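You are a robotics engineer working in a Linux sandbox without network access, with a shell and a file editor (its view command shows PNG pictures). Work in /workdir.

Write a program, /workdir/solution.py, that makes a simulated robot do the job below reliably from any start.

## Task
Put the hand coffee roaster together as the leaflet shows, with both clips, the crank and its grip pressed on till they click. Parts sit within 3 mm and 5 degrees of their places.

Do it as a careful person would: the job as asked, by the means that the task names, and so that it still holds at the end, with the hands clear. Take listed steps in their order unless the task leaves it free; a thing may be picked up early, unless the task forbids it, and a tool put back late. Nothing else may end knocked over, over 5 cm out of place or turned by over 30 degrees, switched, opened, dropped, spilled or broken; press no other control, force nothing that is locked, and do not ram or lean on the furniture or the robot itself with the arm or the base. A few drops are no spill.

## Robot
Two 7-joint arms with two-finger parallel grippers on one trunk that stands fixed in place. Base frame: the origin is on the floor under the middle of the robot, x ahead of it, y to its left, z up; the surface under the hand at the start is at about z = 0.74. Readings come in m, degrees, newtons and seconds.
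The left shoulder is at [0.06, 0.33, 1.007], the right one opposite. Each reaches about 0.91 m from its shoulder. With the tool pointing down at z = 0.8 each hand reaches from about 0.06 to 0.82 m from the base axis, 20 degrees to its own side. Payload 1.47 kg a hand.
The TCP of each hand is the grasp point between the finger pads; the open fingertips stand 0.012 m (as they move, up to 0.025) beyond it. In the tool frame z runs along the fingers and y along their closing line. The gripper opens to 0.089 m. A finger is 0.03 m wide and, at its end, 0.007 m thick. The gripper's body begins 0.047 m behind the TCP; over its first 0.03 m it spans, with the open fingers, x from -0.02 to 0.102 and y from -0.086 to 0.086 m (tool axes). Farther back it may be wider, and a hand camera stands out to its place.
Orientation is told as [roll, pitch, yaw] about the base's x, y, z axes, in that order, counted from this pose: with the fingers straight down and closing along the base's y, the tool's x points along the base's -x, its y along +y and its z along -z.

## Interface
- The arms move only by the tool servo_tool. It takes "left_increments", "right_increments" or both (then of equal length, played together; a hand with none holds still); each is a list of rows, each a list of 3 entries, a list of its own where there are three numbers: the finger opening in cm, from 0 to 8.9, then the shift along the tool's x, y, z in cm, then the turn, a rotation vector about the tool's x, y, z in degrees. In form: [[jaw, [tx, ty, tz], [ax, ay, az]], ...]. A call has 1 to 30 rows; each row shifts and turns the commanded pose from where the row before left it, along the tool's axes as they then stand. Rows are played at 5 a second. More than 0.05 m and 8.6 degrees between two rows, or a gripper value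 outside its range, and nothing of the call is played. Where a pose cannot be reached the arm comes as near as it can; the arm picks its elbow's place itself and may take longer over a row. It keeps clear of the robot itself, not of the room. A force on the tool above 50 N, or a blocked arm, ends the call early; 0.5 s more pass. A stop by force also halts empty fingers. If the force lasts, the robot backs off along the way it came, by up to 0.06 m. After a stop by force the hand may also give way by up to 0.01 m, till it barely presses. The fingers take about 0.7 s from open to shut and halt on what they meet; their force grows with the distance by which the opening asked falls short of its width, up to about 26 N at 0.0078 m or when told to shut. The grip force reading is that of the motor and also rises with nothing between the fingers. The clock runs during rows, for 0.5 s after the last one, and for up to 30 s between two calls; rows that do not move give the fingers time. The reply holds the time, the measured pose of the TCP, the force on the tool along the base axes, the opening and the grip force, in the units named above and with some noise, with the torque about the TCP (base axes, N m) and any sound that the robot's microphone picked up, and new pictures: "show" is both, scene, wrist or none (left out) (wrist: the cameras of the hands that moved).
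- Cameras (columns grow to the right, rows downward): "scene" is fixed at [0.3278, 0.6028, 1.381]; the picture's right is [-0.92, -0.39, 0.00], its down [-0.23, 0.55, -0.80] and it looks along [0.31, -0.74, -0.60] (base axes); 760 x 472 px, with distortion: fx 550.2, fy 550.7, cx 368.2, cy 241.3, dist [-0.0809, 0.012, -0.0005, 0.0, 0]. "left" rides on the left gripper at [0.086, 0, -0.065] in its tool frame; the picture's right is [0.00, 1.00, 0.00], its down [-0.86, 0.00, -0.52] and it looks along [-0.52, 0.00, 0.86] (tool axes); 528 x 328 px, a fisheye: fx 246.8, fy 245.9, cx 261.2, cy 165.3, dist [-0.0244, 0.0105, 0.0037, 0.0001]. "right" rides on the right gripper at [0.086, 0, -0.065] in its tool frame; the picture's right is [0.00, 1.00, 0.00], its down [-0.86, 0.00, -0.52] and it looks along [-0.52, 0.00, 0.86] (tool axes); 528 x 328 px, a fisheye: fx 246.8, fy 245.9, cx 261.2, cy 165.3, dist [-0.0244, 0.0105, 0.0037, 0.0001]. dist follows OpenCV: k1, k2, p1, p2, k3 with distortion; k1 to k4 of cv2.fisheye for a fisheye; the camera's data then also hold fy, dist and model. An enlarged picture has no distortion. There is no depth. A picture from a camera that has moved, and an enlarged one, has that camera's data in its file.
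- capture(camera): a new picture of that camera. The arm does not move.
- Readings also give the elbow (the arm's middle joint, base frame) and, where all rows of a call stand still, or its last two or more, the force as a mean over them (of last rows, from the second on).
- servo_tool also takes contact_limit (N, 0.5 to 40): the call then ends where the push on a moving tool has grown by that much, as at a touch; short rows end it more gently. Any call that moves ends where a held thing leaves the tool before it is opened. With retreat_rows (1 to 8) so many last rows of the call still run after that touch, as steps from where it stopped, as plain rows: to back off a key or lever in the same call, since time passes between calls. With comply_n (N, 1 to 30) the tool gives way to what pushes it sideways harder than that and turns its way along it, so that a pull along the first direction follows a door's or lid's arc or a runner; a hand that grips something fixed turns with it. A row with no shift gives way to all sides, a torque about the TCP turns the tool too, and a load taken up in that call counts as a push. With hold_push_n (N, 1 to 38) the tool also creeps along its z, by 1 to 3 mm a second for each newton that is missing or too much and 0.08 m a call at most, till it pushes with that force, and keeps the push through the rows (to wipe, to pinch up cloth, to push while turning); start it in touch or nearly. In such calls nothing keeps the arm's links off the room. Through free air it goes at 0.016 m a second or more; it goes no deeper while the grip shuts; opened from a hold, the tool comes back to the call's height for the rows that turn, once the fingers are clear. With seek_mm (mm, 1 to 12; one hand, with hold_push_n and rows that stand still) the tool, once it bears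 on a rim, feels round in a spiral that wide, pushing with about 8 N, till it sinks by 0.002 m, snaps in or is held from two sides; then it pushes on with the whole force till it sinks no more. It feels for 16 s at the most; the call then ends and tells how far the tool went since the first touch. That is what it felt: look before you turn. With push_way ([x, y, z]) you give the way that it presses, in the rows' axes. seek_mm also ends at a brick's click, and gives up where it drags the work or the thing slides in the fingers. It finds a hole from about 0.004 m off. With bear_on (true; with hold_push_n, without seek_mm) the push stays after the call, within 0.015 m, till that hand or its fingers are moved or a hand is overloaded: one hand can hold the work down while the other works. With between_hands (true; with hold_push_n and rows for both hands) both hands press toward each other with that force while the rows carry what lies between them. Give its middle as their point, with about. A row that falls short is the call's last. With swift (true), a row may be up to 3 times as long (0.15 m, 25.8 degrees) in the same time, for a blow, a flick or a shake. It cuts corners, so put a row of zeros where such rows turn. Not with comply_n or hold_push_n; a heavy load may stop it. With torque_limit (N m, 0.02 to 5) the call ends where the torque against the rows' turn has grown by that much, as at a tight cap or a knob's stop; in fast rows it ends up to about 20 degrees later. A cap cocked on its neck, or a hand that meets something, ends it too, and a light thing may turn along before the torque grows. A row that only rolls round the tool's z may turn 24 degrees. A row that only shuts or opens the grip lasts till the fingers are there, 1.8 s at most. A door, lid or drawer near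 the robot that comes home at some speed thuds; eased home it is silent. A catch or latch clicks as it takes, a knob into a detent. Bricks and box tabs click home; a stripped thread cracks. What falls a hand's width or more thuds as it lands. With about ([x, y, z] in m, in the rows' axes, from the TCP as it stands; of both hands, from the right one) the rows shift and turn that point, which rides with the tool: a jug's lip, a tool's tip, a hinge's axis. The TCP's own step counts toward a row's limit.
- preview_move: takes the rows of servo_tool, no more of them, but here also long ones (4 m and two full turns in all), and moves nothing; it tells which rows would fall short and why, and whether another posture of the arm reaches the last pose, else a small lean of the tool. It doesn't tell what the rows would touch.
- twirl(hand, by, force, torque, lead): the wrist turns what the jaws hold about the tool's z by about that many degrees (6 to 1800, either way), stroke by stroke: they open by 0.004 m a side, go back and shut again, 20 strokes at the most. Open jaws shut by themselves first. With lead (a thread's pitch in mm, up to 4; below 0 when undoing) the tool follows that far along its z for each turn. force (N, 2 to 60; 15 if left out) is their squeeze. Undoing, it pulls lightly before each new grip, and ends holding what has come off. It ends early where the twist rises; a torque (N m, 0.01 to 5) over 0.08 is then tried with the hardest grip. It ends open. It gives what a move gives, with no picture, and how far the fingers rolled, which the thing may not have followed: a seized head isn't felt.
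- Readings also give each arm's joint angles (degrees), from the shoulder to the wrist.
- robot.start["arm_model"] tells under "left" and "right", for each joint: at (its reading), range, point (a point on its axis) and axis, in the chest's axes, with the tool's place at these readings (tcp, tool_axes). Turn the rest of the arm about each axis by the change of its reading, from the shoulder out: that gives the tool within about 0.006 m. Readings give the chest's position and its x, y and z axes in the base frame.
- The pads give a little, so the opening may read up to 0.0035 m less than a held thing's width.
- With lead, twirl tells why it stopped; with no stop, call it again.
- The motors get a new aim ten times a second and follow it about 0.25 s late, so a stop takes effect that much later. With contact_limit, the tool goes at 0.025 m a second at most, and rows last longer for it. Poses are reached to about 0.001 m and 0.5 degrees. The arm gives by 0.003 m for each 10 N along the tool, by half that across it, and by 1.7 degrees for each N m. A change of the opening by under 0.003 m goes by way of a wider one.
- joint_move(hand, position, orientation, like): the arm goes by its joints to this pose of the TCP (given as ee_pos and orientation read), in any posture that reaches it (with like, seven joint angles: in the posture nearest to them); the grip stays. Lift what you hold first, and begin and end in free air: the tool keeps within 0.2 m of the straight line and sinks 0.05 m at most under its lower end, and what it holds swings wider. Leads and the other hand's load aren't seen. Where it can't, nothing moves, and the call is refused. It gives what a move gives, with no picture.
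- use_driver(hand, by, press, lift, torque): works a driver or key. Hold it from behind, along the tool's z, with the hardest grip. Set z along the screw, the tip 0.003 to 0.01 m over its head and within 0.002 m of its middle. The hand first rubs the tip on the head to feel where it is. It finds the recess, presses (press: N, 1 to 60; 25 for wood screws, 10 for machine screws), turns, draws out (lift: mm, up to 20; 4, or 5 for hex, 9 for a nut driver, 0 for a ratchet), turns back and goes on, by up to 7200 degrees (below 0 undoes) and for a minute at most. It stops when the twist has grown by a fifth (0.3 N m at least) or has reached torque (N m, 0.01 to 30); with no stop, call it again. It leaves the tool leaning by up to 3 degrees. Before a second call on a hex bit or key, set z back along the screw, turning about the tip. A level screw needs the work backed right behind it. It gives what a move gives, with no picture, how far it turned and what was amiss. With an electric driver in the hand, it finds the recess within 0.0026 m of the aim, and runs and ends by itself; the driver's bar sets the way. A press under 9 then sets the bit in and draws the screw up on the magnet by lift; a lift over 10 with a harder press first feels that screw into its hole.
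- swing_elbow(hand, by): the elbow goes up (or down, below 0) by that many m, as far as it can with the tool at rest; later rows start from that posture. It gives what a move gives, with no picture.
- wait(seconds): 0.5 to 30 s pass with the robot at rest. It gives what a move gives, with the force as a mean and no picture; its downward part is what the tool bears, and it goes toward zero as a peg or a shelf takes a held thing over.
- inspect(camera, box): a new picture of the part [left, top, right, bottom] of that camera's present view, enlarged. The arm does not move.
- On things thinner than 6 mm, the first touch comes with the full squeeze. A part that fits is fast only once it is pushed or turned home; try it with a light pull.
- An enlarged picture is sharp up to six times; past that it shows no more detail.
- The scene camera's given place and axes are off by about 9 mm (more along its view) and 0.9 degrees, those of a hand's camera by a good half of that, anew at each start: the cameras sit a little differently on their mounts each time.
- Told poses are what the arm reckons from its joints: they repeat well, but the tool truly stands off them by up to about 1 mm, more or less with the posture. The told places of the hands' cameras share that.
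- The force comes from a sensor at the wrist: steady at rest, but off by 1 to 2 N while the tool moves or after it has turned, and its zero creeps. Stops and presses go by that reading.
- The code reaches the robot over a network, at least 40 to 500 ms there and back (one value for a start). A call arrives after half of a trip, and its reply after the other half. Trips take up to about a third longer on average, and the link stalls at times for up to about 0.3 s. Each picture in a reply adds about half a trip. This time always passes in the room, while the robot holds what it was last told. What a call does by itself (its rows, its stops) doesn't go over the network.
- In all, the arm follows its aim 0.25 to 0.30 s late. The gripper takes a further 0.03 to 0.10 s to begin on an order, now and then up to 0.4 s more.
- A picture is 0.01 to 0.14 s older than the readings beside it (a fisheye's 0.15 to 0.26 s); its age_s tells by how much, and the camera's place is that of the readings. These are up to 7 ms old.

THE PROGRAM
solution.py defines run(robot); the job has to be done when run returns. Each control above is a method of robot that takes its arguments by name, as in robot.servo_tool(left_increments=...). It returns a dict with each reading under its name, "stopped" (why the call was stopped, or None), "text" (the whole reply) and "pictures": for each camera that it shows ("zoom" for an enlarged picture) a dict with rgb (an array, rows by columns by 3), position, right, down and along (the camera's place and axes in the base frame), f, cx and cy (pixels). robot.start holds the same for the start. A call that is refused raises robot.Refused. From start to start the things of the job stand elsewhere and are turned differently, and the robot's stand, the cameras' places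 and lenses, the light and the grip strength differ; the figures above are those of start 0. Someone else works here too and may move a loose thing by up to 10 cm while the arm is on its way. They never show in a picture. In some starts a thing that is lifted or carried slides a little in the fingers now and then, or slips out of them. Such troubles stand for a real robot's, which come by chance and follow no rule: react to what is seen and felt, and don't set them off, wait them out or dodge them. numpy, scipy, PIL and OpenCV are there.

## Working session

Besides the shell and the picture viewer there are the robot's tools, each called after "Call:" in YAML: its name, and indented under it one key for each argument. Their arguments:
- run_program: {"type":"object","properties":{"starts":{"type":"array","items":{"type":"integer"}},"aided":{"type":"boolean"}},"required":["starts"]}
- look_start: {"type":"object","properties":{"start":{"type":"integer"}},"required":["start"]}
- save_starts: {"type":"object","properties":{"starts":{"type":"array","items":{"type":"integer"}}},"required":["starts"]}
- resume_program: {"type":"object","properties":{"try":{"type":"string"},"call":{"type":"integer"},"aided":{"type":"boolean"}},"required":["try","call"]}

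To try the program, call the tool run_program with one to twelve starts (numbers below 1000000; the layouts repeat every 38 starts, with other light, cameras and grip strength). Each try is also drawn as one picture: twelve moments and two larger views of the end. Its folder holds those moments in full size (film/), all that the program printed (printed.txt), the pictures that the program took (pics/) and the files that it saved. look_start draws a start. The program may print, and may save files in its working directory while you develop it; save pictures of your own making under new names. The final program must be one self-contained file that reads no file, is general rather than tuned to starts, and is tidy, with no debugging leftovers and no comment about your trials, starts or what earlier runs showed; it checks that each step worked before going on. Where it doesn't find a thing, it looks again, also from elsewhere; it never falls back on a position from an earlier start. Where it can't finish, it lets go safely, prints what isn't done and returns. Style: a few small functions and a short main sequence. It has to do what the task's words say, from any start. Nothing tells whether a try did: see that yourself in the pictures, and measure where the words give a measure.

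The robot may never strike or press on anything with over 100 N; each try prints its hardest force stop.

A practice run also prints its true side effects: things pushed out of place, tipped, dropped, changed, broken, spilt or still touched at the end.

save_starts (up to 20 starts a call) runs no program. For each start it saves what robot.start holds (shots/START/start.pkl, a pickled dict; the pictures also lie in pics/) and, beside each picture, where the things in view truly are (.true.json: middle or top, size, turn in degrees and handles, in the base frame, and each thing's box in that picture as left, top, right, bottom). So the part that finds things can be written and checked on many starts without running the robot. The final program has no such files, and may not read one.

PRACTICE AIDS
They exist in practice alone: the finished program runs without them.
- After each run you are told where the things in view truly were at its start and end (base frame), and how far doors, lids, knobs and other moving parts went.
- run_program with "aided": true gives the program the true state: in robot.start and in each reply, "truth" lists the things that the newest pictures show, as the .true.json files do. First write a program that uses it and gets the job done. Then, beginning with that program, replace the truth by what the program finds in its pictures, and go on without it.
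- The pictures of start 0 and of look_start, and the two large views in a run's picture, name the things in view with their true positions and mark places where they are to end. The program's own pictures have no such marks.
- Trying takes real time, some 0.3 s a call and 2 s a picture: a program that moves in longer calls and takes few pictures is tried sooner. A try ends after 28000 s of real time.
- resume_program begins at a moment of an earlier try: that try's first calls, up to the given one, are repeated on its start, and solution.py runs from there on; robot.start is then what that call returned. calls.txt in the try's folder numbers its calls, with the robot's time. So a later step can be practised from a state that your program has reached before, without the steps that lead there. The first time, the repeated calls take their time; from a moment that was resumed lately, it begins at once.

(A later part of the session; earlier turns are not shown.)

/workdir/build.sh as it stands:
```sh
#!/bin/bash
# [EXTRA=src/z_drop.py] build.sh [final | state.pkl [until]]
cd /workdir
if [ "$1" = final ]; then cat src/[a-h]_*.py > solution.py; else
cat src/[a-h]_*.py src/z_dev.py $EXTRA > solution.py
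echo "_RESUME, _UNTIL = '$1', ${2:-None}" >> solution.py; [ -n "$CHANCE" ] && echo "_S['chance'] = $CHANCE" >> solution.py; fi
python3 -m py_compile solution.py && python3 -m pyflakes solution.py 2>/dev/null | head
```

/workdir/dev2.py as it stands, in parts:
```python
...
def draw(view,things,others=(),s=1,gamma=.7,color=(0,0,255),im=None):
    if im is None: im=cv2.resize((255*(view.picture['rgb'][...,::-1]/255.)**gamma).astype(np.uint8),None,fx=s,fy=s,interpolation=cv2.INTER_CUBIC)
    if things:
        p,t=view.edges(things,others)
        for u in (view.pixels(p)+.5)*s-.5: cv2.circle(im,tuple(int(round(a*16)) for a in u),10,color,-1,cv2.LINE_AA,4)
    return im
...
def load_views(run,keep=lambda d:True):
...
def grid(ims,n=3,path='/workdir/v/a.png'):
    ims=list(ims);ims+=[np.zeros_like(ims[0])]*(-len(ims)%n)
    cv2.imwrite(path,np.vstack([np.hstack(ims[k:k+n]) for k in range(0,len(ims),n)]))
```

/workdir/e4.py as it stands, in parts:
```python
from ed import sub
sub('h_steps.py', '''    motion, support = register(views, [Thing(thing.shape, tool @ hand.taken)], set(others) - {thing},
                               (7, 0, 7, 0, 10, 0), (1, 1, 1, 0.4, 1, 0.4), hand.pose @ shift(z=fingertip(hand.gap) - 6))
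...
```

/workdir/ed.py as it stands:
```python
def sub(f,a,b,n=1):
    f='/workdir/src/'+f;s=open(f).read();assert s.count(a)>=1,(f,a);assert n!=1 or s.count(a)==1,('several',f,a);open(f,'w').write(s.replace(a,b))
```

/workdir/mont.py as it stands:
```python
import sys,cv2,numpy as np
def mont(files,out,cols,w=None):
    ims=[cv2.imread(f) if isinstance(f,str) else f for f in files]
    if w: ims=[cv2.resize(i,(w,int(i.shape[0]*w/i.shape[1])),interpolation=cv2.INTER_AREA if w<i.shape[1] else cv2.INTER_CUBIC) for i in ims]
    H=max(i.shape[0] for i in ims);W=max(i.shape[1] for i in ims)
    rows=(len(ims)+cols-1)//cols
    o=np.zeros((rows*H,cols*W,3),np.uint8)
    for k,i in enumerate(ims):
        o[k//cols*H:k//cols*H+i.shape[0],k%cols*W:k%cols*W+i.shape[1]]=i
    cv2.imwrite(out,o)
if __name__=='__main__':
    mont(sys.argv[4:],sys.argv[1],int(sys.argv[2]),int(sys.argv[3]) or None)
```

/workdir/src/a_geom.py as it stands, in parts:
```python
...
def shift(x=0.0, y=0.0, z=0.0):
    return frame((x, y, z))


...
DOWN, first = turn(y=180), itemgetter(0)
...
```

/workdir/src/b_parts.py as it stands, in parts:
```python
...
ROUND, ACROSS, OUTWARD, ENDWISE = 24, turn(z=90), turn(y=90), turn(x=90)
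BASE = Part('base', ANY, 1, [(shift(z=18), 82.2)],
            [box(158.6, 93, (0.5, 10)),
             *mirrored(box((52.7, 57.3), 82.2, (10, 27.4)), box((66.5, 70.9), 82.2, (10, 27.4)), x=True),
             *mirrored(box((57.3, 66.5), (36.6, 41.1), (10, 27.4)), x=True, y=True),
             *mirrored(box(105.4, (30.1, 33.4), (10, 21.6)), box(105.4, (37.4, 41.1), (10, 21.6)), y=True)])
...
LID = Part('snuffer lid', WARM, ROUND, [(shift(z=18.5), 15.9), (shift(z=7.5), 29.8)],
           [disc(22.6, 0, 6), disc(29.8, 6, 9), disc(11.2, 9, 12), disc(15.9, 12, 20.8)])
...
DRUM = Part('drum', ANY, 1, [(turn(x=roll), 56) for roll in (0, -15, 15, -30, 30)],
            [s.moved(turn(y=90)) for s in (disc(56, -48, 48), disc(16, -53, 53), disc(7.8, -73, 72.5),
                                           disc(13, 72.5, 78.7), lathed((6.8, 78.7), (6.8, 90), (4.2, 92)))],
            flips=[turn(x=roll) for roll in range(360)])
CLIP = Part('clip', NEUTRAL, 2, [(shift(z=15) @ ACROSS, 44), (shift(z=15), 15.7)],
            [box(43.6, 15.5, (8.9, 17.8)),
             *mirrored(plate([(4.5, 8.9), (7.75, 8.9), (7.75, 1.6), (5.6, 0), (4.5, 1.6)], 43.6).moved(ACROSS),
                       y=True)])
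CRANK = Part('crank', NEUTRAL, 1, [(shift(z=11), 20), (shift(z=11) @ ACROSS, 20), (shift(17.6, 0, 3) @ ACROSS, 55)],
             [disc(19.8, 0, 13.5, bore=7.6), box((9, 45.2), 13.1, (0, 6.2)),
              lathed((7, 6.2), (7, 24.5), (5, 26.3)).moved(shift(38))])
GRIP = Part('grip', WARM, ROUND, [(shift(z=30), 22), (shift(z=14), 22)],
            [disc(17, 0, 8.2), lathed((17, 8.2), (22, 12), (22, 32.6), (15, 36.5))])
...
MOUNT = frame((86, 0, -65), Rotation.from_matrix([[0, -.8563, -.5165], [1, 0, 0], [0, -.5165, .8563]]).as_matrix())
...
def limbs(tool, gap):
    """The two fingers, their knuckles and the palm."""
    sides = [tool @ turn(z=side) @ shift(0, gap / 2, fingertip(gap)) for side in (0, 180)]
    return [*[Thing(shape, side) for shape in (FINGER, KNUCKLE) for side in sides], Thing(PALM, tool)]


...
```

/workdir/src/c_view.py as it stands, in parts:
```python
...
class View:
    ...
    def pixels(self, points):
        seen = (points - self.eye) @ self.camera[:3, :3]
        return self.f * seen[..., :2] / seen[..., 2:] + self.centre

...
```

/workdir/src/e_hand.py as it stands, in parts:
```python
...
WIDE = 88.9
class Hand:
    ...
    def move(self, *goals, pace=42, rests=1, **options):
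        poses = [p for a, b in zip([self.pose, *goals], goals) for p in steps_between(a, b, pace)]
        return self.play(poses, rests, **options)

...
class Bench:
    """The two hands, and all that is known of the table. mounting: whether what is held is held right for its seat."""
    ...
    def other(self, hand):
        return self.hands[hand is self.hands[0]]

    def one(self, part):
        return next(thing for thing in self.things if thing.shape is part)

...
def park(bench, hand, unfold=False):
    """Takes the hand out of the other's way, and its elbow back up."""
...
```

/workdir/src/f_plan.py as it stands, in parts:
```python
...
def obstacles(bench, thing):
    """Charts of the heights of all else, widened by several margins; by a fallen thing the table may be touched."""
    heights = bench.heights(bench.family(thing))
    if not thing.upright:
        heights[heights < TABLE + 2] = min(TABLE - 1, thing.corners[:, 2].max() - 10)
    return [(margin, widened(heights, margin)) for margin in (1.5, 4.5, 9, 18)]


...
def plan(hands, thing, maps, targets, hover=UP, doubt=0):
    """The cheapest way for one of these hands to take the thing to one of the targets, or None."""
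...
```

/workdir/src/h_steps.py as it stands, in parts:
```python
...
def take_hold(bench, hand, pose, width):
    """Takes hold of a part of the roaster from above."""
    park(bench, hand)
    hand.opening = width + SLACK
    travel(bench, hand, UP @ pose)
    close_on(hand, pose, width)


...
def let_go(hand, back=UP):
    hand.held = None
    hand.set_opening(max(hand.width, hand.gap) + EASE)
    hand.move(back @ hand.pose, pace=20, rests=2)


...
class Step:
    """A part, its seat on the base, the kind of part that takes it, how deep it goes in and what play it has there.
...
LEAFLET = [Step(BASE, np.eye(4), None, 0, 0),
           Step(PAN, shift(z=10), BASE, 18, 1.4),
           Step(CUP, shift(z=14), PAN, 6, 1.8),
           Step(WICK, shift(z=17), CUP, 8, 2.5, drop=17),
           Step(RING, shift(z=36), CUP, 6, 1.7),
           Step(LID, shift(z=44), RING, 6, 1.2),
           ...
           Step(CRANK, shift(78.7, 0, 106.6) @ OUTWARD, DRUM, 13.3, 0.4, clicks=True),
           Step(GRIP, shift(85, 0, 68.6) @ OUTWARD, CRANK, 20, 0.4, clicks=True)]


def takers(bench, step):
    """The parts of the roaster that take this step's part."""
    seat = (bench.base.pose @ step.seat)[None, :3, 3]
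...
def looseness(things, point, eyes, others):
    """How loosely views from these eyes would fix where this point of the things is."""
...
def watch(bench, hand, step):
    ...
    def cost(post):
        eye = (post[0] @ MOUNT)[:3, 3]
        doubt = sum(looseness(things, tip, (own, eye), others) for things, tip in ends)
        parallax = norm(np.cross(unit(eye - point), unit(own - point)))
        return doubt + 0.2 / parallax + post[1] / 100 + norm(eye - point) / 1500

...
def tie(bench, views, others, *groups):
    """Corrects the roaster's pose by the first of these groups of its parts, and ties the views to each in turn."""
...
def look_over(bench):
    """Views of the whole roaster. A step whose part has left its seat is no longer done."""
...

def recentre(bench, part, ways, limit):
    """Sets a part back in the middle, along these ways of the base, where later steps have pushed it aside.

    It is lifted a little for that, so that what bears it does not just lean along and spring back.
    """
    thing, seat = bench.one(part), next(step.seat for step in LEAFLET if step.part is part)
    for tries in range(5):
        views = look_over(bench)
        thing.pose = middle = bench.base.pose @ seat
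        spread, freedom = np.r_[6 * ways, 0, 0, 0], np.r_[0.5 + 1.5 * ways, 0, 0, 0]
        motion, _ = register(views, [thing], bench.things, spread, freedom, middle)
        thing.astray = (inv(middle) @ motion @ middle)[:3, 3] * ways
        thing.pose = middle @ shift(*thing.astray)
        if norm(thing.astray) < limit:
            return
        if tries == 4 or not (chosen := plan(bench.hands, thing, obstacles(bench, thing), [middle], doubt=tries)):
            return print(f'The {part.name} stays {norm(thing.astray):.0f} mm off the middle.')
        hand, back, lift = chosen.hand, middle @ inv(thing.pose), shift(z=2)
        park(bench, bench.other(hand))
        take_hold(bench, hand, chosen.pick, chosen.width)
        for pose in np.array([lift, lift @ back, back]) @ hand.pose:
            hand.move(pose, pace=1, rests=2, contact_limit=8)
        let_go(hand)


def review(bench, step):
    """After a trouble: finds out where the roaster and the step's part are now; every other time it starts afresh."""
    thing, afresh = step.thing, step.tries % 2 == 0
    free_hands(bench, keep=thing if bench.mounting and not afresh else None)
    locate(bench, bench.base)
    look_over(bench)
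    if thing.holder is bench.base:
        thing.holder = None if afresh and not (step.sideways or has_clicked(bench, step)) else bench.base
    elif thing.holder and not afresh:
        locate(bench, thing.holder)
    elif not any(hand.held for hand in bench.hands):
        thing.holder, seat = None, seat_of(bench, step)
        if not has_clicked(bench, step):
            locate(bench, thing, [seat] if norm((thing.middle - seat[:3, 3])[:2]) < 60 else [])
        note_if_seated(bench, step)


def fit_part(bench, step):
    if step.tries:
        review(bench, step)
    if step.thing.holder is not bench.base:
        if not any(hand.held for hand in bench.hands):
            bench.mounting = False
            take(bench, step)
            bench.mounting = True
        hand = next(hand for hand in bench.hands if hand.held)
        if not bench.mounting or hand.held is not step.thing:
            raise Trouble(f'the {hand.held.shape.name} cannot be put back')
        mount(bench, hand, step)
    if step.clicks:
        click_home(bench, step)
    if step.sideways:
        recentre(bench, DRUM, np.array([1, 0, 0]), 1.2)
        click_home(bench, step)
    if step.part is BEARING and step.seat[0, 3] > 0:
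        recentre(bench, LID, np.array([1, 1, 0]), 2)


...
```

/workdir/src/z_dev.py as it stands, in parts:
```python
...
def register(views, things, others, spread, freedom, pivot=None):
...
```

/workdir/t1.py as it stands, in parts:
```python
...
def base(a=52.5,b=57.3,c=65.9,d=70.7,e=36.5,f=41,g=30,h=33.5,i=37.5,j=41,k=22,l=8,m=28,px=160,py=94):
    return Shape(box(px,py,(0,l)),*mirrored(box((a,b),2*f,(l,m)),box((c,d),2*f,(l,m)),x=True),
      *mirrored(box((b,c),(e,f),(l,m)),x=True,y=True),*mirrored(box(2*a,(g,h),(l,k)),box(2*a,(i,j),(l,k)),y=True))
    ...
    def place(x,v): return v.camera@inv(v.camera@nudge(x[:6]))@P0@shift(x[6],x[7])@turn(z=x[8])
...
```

View /tmp/f34.png

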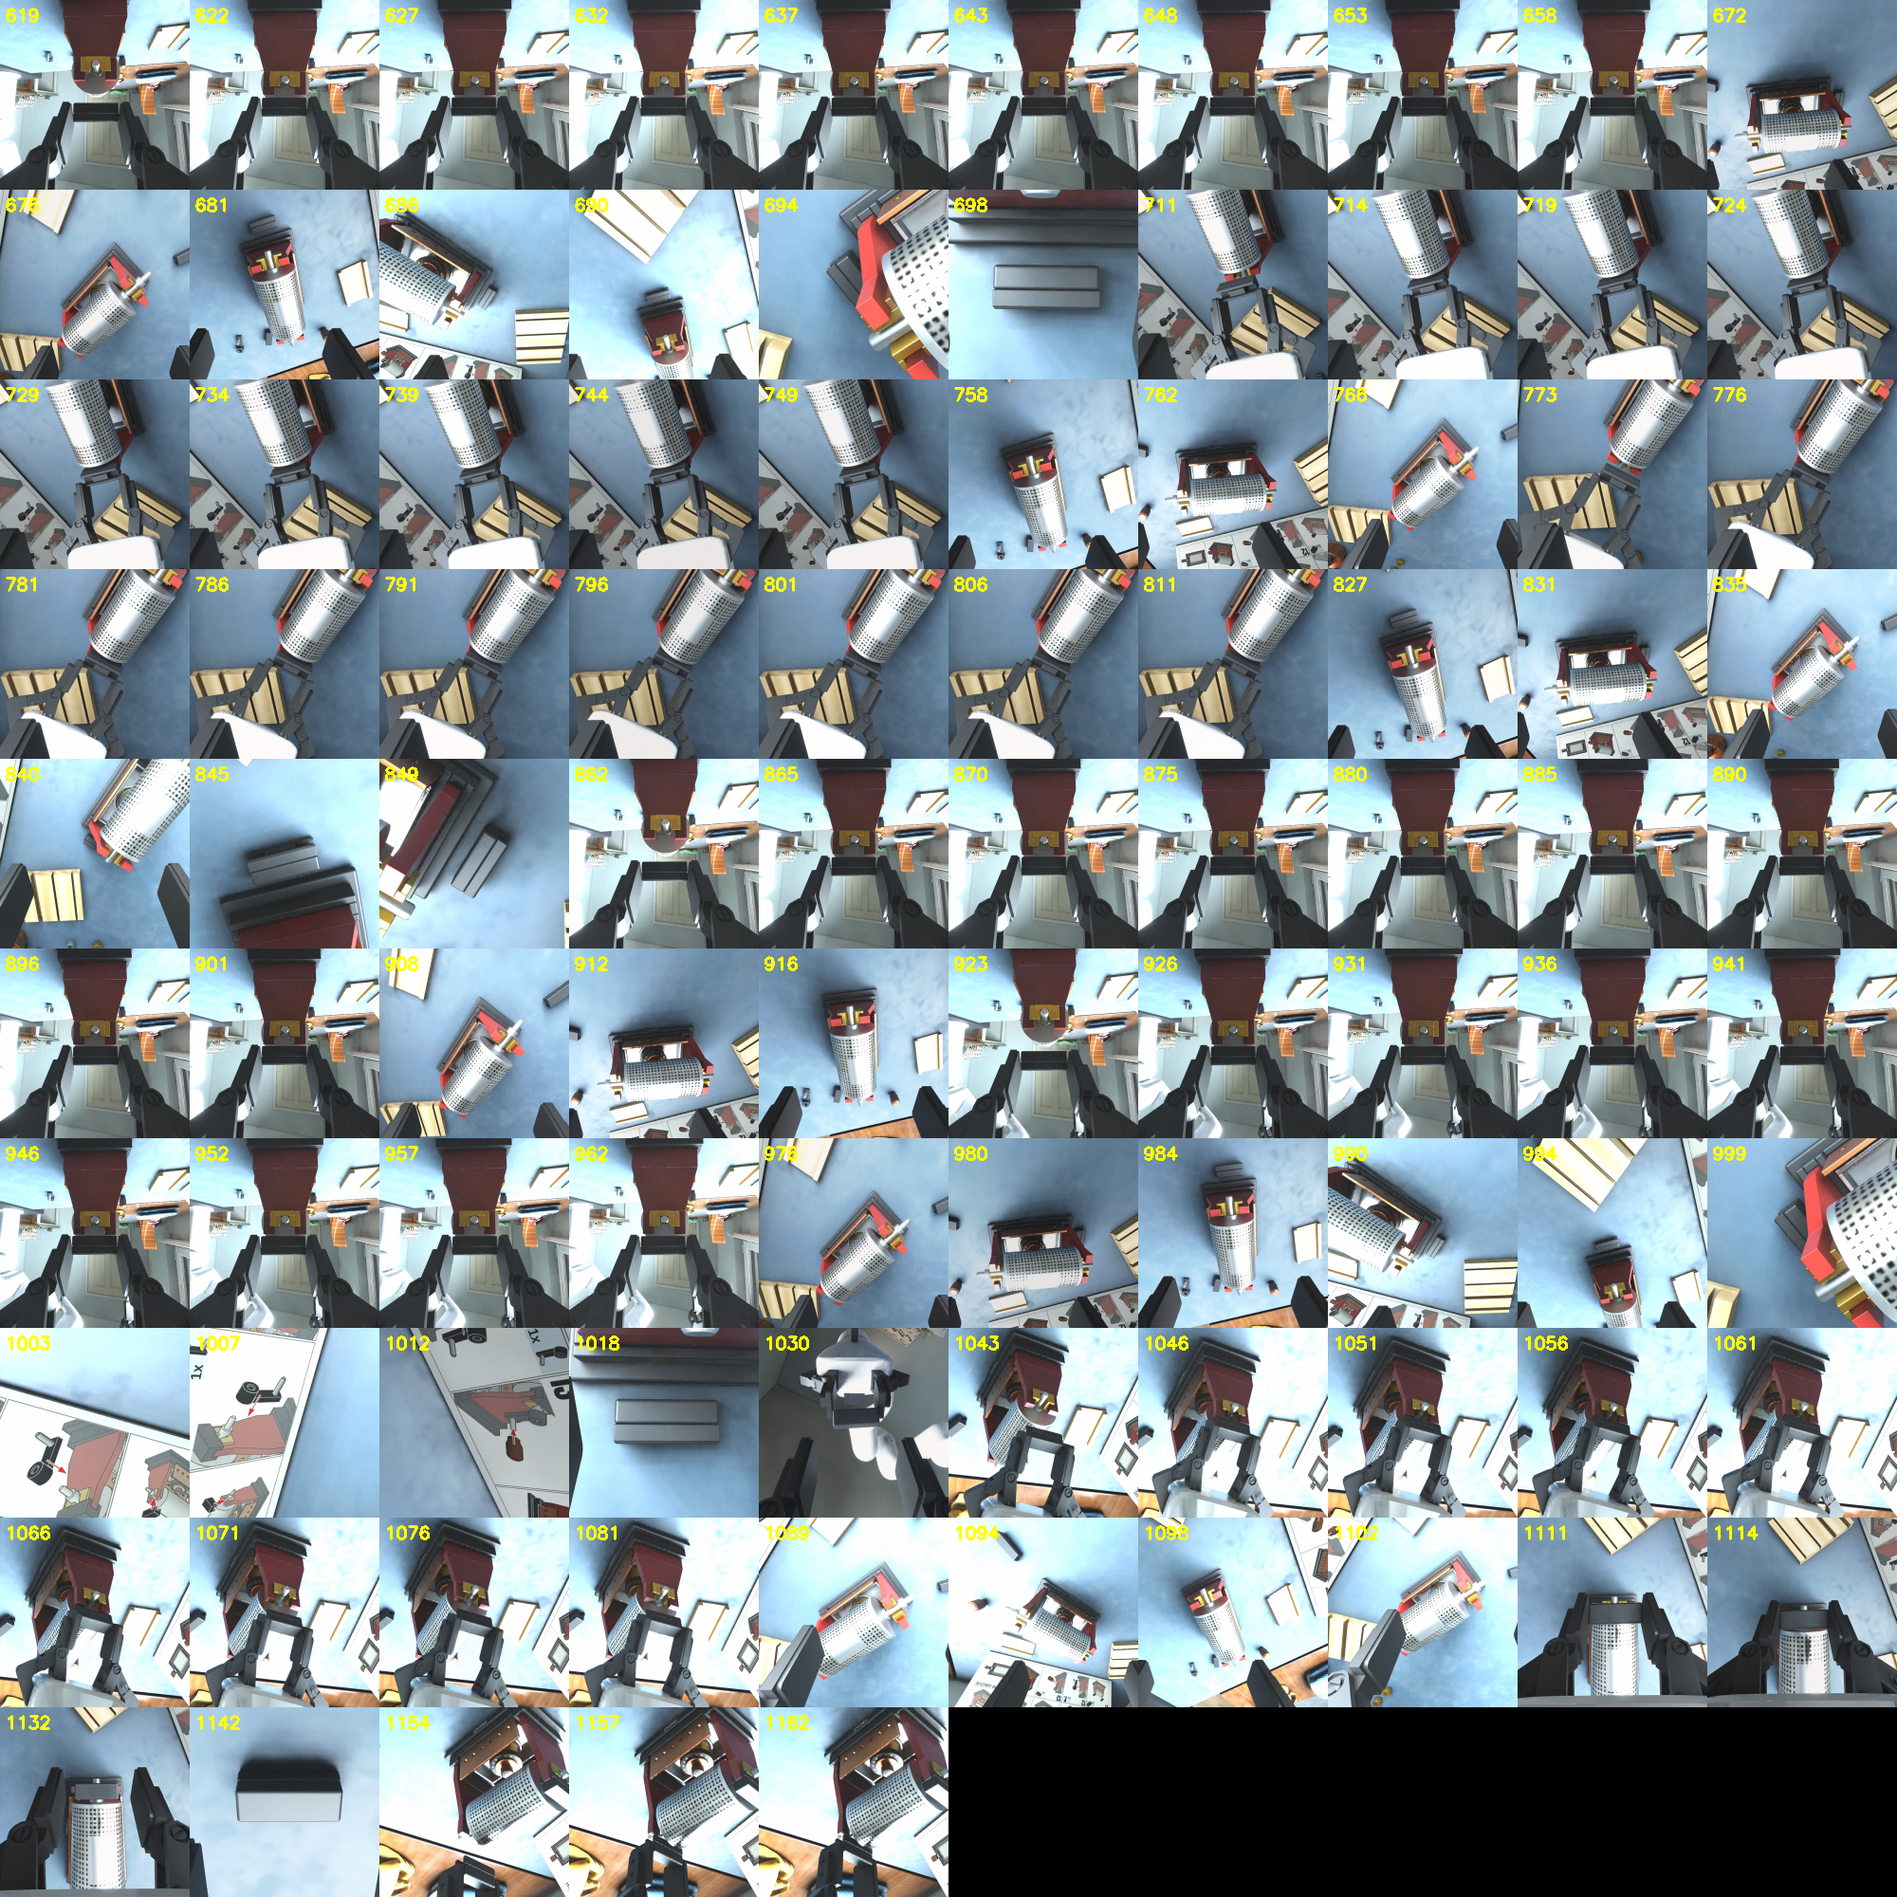

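View /tmp/f61.png

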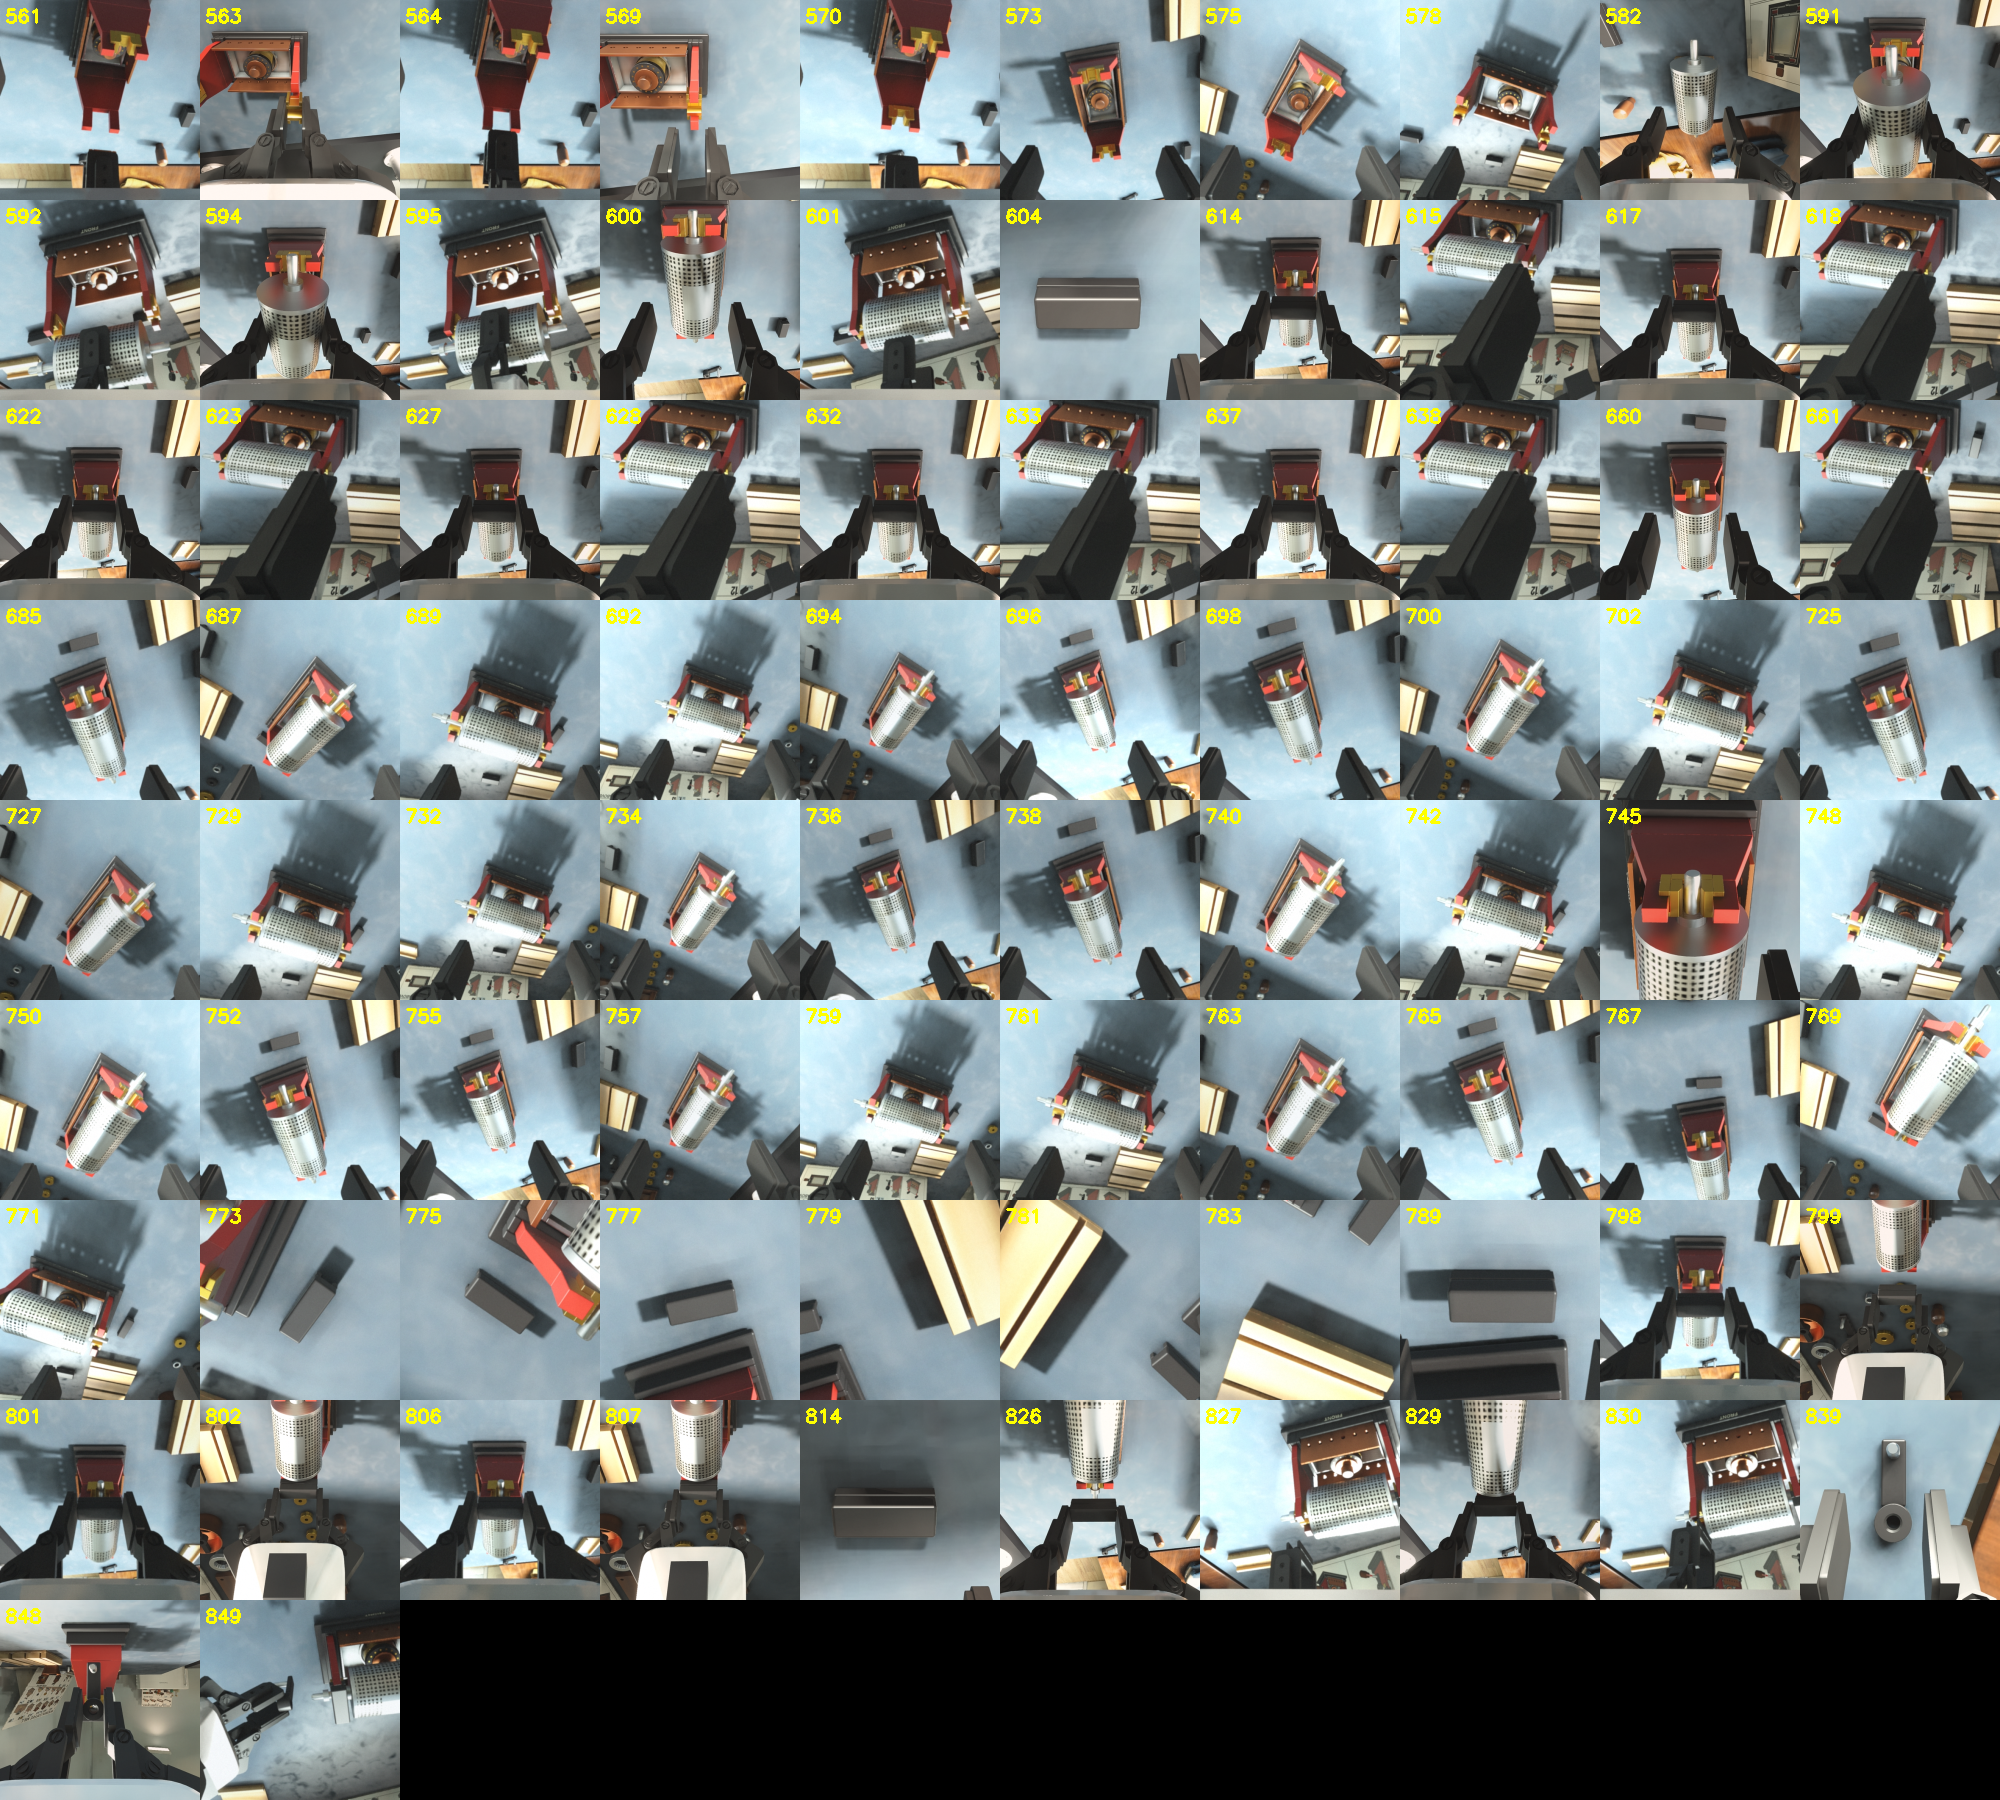

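```bash
cd /workdir && python3 - <<'E'
from ed import sub
sub('h_steps.py', '''        eye = (post[0] @ MOUNT)[:3, 3]
        doubt = sum(looseness(things, tip, (own, eye), others) for things, tip in ends)
''', '''        eye, hiding = (post[0] @ MOUNT)[:3, 3], [*others, *limbs(post[0], WIDE)]
        doubt = sum(looseness(things, tip, (own, eye), hiding) for things, tip in ends)
''')
s=open('src/h_steps.py').read()
a=s.index('def recentre('); b=s.index('def review(')
new='''def excess(bench, views, step):
    """Notes where the views show a part that can slide or lean aside; gives that as a share of what it may stray."""
    thing, (ways, limit) = step.thing, LOOSE[step.part]
    thing.pose = middle = bench.base.pose @ step.seat
    spread, freedom = np.r_[6 * ways, 0, 0, 0], np.r_[0.5 + 1.5 * ways, 0, 0, 0]
    motion, _ = register(views, [thing], bench.things, spread, freedom, middle)
    thing.astray = (inv(middle) @ motion @ middle)[:3, 3] * ways
    thing.pose = middle @ shift(*thing.astray)
    return norm(thing.astray) / limit


def recentre(bench, *parts):
    """Sets parts of these kinds back where later steps have pushed them aside, the worst first.

    They are lifted a little for that, so that what bears them does not just lean along and spring back.
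    """
    for tries in range(6):
        views = look_over(bench)
        worst, step = max(((excess(bench, views, step), step) for step in bench.steps if step.part in parts), key=first)
        if worst < 1:
            return
        thing, middle = step.thing, bench.base.pose @ step.seat
        if tries == 5 or not (chosen := plan(bench.hands, thing, obstacles(bench, thing), [middle], doubt=tries)):
            return print(f'The {step.part.name} stays {norm(thing.astray):.0f} mm off its place.')
        hand, back, lift = chosen.hand, middle @ inv(thing.pose), shift(z=2)
        park(bench, bench.other(hand))
        take_hold(bench, hand, chosen.pick, chosen.width)
        for pose in np.array([lift, lift @ back, back]) @ hand.pose:
            hand.move(pose, pace=1, rests=2, contact_limit=8)
        let_go(hand)


'''
open('src/h_steps.py','w').write(s[:a]+new+s[b:])
sub('h_steps.py','recentre(bench, DRUM, np.array([1, 0, 0]), 1.2)','recentre(bench, DRUM, CLIP)')
sub('h_steps.py','recentre(bench, LID, np.array([1, 1, 0]), 2)','recentre(bench, LID)')
sub('h_steps.py','''           Step(GRIP, shift(85, 0, 68.6) @ OUTWARD, CRANK, 20, 0.4, clicks=True)]
''','''           Step(GRIP, shift(85, 0, 68.6) @ OUTWARD, CRANK, 20, 0.4, clicks=True)]

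# Along which of its axes a seated part can be pushed aside (a clip, as its stand leans), and how far it may stay so.
LOOSE = {LID: (np.array([1, 1, 0]), 2), DRUM: (np.array([1, 0, 0]), 1.2), CLIP: (np.array([0, 1, 0]), 2.2)}
''')
E
./build.sh final; python3 lint.py; cat dev2.py; sed -n 8,165p src/e_hand.py; grep -n "recentre" src/z_dev.py
```

```text
unused imports []
attrs never read set()
import pickle,glob,time,json,os
for f in sorted(glob.glob('/workdir/src/[a-h]_*.py')): exec(compile(open(f).read(),f,'exec'))
from mont import mont
np.set_printoptions(precision=2,suppress=True,linewidth=170)
def draw(view,things,others=(),s=1,gamma=.7,color=(0,0,255),im=None):
    if im is None: im=cv2.resize((255*(view.picture['rgb'][...,::-1]/255.)**gamma).astype(np.uint8),None,fx=s,fy=s,interpolation=cv2.INTER_CUBIC)
    if things:
        p,t=view.edges(things,others)
        for u in (view.pixels(p)+.5)*s-.5: cv2.circle(im,tuple(int(round(a*16)) for a in u),10,color,-1,cv2.LINE_AA,4)
    return im
NAMES={'base':BASE,'pan':PAN,'cup':CUP,'wick':WICK,'flame':RING,'lid':LID,'stand':STAND,'shield':SHIELD,'bearing':BEARING,'steel drum':DRUM,'keeper clip':CLIP,'roaster crank':CRANK}
def as_thing(t):
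    k=[k for k in NAMES if k in t['name']]
    if not k or 'mill' in t['name']: return None
    p=NAMES[k[0]];c=1000*np.array(t['centre']);return Thing(p,shift(c[0],c[1],740+{STAND:6,SHIELD:6,DRUM:33}.get(p,0))@turn(z=t['yaw']+90*(p is DRUM))@shift(-p.middle[0]))
def truth(s):
    out={}
    for f in glob.glob(f'/workdir/shots/{s}/pics/*.true.json'):
        for t in json.load(open(f))['things']:
            if as_thing(t): out[(t['name'],tuple(t['centre']))]=as_thing(t)
    return list(out.values())
def tiles(j,s):
    g,C=pickle.load(open('/workdir/fing2.pkl','rb'));L=pickle.load(open(f'/workdir/runs/007_start{s}/log.pkl','rb'))
    return [View(l['pic'],1000*l['gap'],nudge(C[2*j+(l['side']=='right')])) for l in L if l['name']=='tile']
PARTS={p.name:p for p in (*KIT,STAND,SHIELD,DRUM)}
def load_views(run,keep=lambda d:True):
    out=[];f=open(f'/workdir/runs/{run}/views.pkl','rb')
    while True:
        try: d=pickle.load(f)
        except EOFError: return out
        if not keep(d): continue
        pic=dict(d['pic']);pic['rgb']=cv2.imdecode(pic['rgb'],1)
        v=View(pic,d['gap'],d['correction']);v.run=run;v.n,v.who,v.side,v.gap,v.grasp=d['n'],d['who'],d['side'],d['gap'],d['grasp']
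        v.things=[Thing(PARTS[n],p) for n,p,_ in d['things']]
        for t,(_,_,h) in zip(v.things,d['things']): t.holder=None if h is None else v.things[h]
        v.held=None if d['held'] is None else v.things[d['held']]
        v.truth=d.get("truth");v.tag=d.get("tag");out.append(v)
def load_state(run,k=0):
    return pickle.load(open(sorted(glob.glob(f'/workdir/runs/{run}/state*.pkl'))[k],'rb'))
def grid(ims,n=3,path='/workdir/v/a.png'):
    ims=list(ims);ims+=[np.zeros_like(ims[0])]*(-len(ims)%n)
    cv2.imwrite(path,np.vstack([np.hstack(ims[k:k+n]) for k in range(0,len(ims),n)]))
class Hand:
    """An arm. taken: the held thing's pose in the hand when it was picked up. grasp: that pose as last seen."""

    def __init__(self, robot, side):
        self.robot, self.side, self.reply = robot, side, robot.start
        self.sign = 1 if side == 'left' else -1
        self.opening, self.correction, self.matches, self.snaps, self.pops = WIDE, np.eye(4), [], 0, 0
        self.held, self.width, self.taken, self.grasp = None, 0, None, None

    @property
    def pose(self):
        axes = Rotation.from_euler('xyz', self.reply[f'{self.side}_orientation'], degrees=True).as_matrix()
        return frame(1000 * np.array(self.reply[f'{self.side}_ee_pos']), axes) @ DOWN

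    @property
    def gap(self):
        return 1000 * self.reply[f'{self.side}_finger_gap']

    @property
    def force(self):
        return np.array(self.reply[f'{self.side}_ft_force'])

    @property
    def cramped(self):
        """Whether a rolling joint is near its end, the wrist has flipped over, or the arm lies on its side."""
        joints = self.reply[f'{self.side}_joint angles']
        return np.abs(joints[:5:2]).max() > 155 or joints[5] < 0 or abs(joints[2]) > 85 and self.pose[2, 2] > -0.7

    @property
    def twisted(self):
        """Whether the elbow has drifted aside."""
        return abs(self.reply[f'{self.side}_joint angles'][2]) > 30 or self.cramped

    def misses(self, pose):
        return norm(offset(inv(pose) @ self.pose))

    def ask(self, control, **arguments):
        """Calls the robot, and counts the sounds of catches that take (snaps) and that come undone (pops)."""
        try:
            reply = getattr(self.robot, control)(**arguments)
        except self.robot.Refused as refusal:
            raise Trouble(f'refused: {refusal}') from None
        heard = ' '.join(line for line in reply['text'].splitlines() if 'heard:' in line)
        self.snaps += heard.count('snap')
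        self.pops += heard.count('pop')
        return reply

    def posture(self, poses):
        """With the elbow up: the stretch from shoulder to wrist, the wrist's bend, and the last joint's spin."""
        axis = poses[..., :3, 2]
        wrist = flange = poses[..., :3, 3] - 247 * axis - (60, 330 * self.sign, 1007)
        for _ in range(5):
            stretch = norm(wrist, axis=-1)
            elbow = np.arccos(np.clip((stretch ** 2 + 351 ** 2 - 298 ** 2) / (2 * 351 * stretch), -1, 1))
            slope = (np.arcsin(wrist[..., 2] / stretch) - elbow - np.radians(12.7))[..., None]
            forearm = unit(wrist * (1, 1, 0)) * np.cos(slope) + np.sin(slope) * (0, 0, 1)
            side = unit(forearm - axis * dot(forearm, axis)[..., None])
            wrist = flange - 76 * side
        bend = angle(forearm, axis) * np.sign(dot(side, unit(wrist * (1, 1, 0))) + 0.5)
        return stretch, bend, np.degrees(np.arctan2(dot(side, poses[..., :3, 1]), dot(side, poses[..., :3, 0])))

    def strain(self, poses):
        """What it costs to hold these poses; infinite where the arm cannot."""
        stretch, bend, spin = self.posture(poses)
        able = (stretch > 230) & (stretch < 636) & (bend > 14) & (bend < 150) & (abs(spin) < 163)
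        able &= poses[..., 1, 3] * self.sign > -180
        return np.where(able, ((stretch - 440) / 190) ** 4 + (spin / 160) ** 6 + (18 / bend) ** 4, np.inf)

    def bones(self, pose):
        """Points along the middle of the hand and the forearm."""
        flange = apply(pose, (0, 0, -247))
        elbow = (flange + (60, 330 * self.sign, 1007)) / 2 + (0, 0, 200)
        return np.r_[np.linspace(apply(pose, (0, 0, -90)), flange, 5), np.linspace(flange, elbow, 8)]

    def spun(self, pose, spin):
        return pose @ turn(z=self.posture(pose)[2] - spin)

    def play(self, poses, rests=0, **options):
        """Sends the hand through the poses, one to a row; tells whether it got through."""
        steps = [offset(inv(a) @ b) for a, b in zip([self.pose, *poses], poses)] + [np.zeros(6)] * rests
        rows = [[self.opening / 10, (step[:3] / 10).tolist(), step[3:].tolist()] for step in steps]
        for some in batches(rows, 30):
            self.reply = self.ask('servo_tool', **{f'{self.side}_increments': some}, **options)
            if self.reply['stopped'] or 'out of reach' in self.reply['text']:
                return False
        return True

    def move(self, *goals, pace=42, rests=1, **options):
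        poses = [p for a, b in zip([self.pose, *goals], goals) for p in steps_between(a, b, pace)]
        return self.play(poses, rests, **options)

    def set_opening(self, opening):
        self.opening = min(opening, WIDE)
        self.play([], rests=2)

    def unfold(self, pose):
        """Goes to the pose by the joints, into the posture with the elbow up."""
        x, y = pose[:2, 3] - (60, 330 * self.sign)
        like = [-self.sign * np.degrees(np.arctan2(y, x)), -20, 0, 140, 0, 60, self.sign * self.posture(pose)[2]]
        angles = Rotation.from_matrix((pose @ DOWN)[:3, :3]).as_euler('xyz', degrees=True)
        self.reply = self.ask('joint_move', hand=self.side, position=(pose[:3, 3] / 1000).tolist(),
                              orientation=angles.tolist(), like=[float(a) for a in like])

    def look(self, point, radius):
        """An enlarged picture of what lies within this radius of the point."""
        lens = self.robot.start['pictures'][self.side]
        ray = apply(inv(self.pose @ MOUNT), point)
        centre = lens['f'] * np.arctan2(norm(ray[:2]), ray[2]) * unit(ray[:2]) + (lens['cx'], lens['cy'])
        half = np.clip(lens['f'] * np.arctan2(radius, norm(ray)), 44, 150)
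        centre = np.clip(centre, half, np.array(lens['rgb'].shape[1::-1]) - half)
        reply = self.ask('inspect', camera=self.side, box=np.r_[centre - half, centre + half].astype(int).tolist())
        return View(reply['pictures']['zoom'], self.gap, self.correction)


class Bench:
    """The two hands, and all that is known of the table. mounting: whether what is held is held right for its seat."""

    def __init__(self, robot):
        self.hands = [Hand(robot, side) for side in ('left', 'right')]
        self.things, self.steps, self.base, self.located, self.mounting = [], [], None, None, False
        self.ground, self.table = np.full(CELLS[::-1], TABLE + 1.5, np.float32), None

    def other(self, hand):
        return self.hands[hand is self.hands[0]]

    def one(self, part):
        return next(thing for thing in self.things if thing.shape is part)

    def family(self, thing):
        """The thing with all that it holds."""
        return [thing, *[other for other in self.things if other.holder is thing]]

    def whole(self, thing):
        """The shape of the thing with all that it holds."""
        return thing.shape.laden(*[(held.shape, tuple(offset(inv(thing.pose) @ held.pose).round(2)))
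                                   for held in self.family(thing)[1:]])

    def rest(self, things):
        return [other for other in self.things if other not in things]

    def carry(self, thing, pose):
        """Notes that the thing has this pose, and that what it holds has gone along."""
        motion = pose @ inv(thing.pose)
        for member in self.family(thing):
            member.pose = motion @ member.pose

    def heights(self, without):
        heights = self.ground.copy()
        for thing in self.rest(without):
            for solid in thing.shape.solids:
                corners = cells_at(apply(thing.pose, solid.corners))
                (left, near), (right, far) = corners.min(0), corners.max(0)
                cells = np.s_[near:far + 1, left:right + 1]
                starts = np.c_[XS[cells].ravel(), YS[cells].ravel(), np.full(XS[cells].size, 2e3)]
                tops = 2e3 - solid.first_hit(apply(inv(thing.pose), starts), -thing.pose[2:3, :3])
                heights[cells] = np.maximum(heights[cells], tops.reshape(XS[cells].shape))
        return heights

87:    if who == 'is_missed' and 0 < support < 0.36 or who in ('seen_grasp', 'check_seated', 'recentre', 'calibrate_on_base') or who == 'tie' and len(views) > 1:
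224:recentre = _traced(recentre, None, lambda o, b, p, *a: (_log('  CENTRED', p.name, b.one(p).astray), _tell_truth(b, b.one(p))))
```

```bash
cd /workdir && export OMP_NUM_THREADS=1 OPENBLAS_NUM_THREADS=1 && cat runs/021_start36/pics/695_zoom.json; echo; cat > t90.py <<'E'
import sys
exec(open('dev2.py').read())
for run in sys.argv[1:]:
    views=load_views(run,lambda d:d['who'] in('tour',) and d['n']>150)
    if not views: print(run,'none',set()); continue
    out=[]
    last=views[-1]
    class R: start={}
    b=Bench(R); b.things=last.things; b.base=b.one(BASE)
    vs=views[-3:]
    tie(b,vs,b.things,[b.base])
    for st in LEAFLET:
        if st.part in (DRUM,CLIP):
            st=replace(st); seat=b.base.pose@st.seat
            st.thing=min((t for t in b.things if t.shape is st.part),key=lambda t:norm(t.pose[:3,3]-seat[:3,3]))
            e=excess(b,vs,st); out.append(f'{st.part.name} {st.thing.astray.sum():5.2f}')
    print(run,[v.n for v in vs],' | '.join(out),flush=True)
E
nproc; ls -d runs/020_* | xargs -n1 basename | xargs -P 4 -n 1 timeout 200 python3 t90.py
```

```text
{"position": [0.4959, -0.0493, 1.0197], "right": [0.3453, 0.9385, -0.0024], "down": [0.8045, -0.2947, 0.5157], "along": [0.4833, -0.18, -0.8568], "f": 377.9, "cx": 167.8, "cy": 326.6, "age_s": 0.234}
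1
020_start22 [590, 592, 594] drum  0.64 | clip -0.17 | clip -0.90
020_start21 [750, 752, 754] drum -0.90 | clip  0.65 | clip -0.92
020_start20 [640, 642, 644] drum  0.73 | clip -0.49 | clip -0.15
020_start25 [590, 592, 594] drum -0.89 | clip -0.74 | clip -0.42
020_start24 [581, 583, 585] drum  0.83 | clip -0.58 | clip -0.44
020_start26 [617, 619, 621] drum -0.77 | clip  0.98 | clip -0.60
020_start27 [634, 636, 638] drum -0.25 | clip -0.29 | clip -0.15
020_start28 [803, 805, 807] drum  0.99 | clip -0.54 | clip -0.51
020_start30 [684, 686, 688] drum  1.03 | clip -0.28 | clip -1.28
020_start29 [767, 769, 771] drum  0.13 | clip  0.81 | clip -3.78
020_start31 [1788, 1790, 1792] drum -0.28 | clip  0.60 | clip -0.49Traceback (most recent call last):
  File "/workdir/t90.py", line 11, in <module>
    tie(b,vs,b.things,[b.base])
    ~~~^^^^^^^^^^^^^^^^^^^^^^^^
  File "/workdir/src/h_steps.py", line 285, in tie
    raise Trouble('the roaster is not where it was')
Trouble: the roaster is not where it was
```

```bash
cd /workdir && export OMP_NUM_THREADS=1 OPENBLAS_NUM_THREADS=1 && cat > t91.py <<'E'
import sys
exec(open('dev2.py').read())
run='020_start29'
views=load_views(run,lambda d:d['who'] in('tour',) and d['n']>700)
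print([v.n for v in views])
class R: start={}
b=Bench(R); b.things=views[-1].things; b.base=b.one(BASE)
vs=views[-3:]; tie(b,vs,b.things,[b.base])
st=replace(LEAFLET[14]); seat=b.base.pose@st.seat
st.thing=min((t for t in b.things if t.shape is st.part),key=lambda t:norm(t.pose[:3,3]-seat[:3,3]))
ims=[]
for y in np.arange(-6,6.1,1):
    st.thing.pose=seat@shift(0,y,0)
    m,s=register(vs,[st.thing],b.things,(0.01,0,0,0,0,0),(.5,.5,.5,0,0,0),seat); print(y,round(s,2),(inv(seat)@m@st.thing.pose)[:3,3])
for y in (0,-3.78):
  st.thing.pose=seat@shift(0,y,0)
  for v in vs:
    im=draw(v,[st.thing],b.things,s=3); c=((v.pixels(st.thing.middle))*3).astype(int)
    im=np.pad(im,((250,250),(250,250),(0,0))); ims.append(im[c[1]:c[1]+500,c[0]:c[0]+500])
grid(ims,3,'/tmp/a.png')
E
python3 t91.py
```

```text
[749, 751, 753, 767, 769, 771]
-6.0 0.39 [-0.82 -5.49 -0.28]
-5.0 0.44 [-0.45 -4.29  1.15]
-4.0 0.44 [-0.22 -3.73  1.16]
-3.0 0.45 [-0.23 -3.33  1.33]
-2.0 0.37 [-0.37 -2.32 -0.67]
-1.0 0.35 [-0.32 -1.09  0.37]
0.0 0.35 [-0.1  -0.68  0.02]
1.0 0.3 [-0.08  0.74  0.33]
2.0 0.3 [ 0.01  1.14 -0.09]
3.0 0.23 [-0.    2.49  0.27]
4.0 0.2 [-0.02  3.8   0.02]
5.0 0.18 [0.01 5.02 0.1 ]
6.0 0.18 [-0.16  6.19 -0.05]
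```

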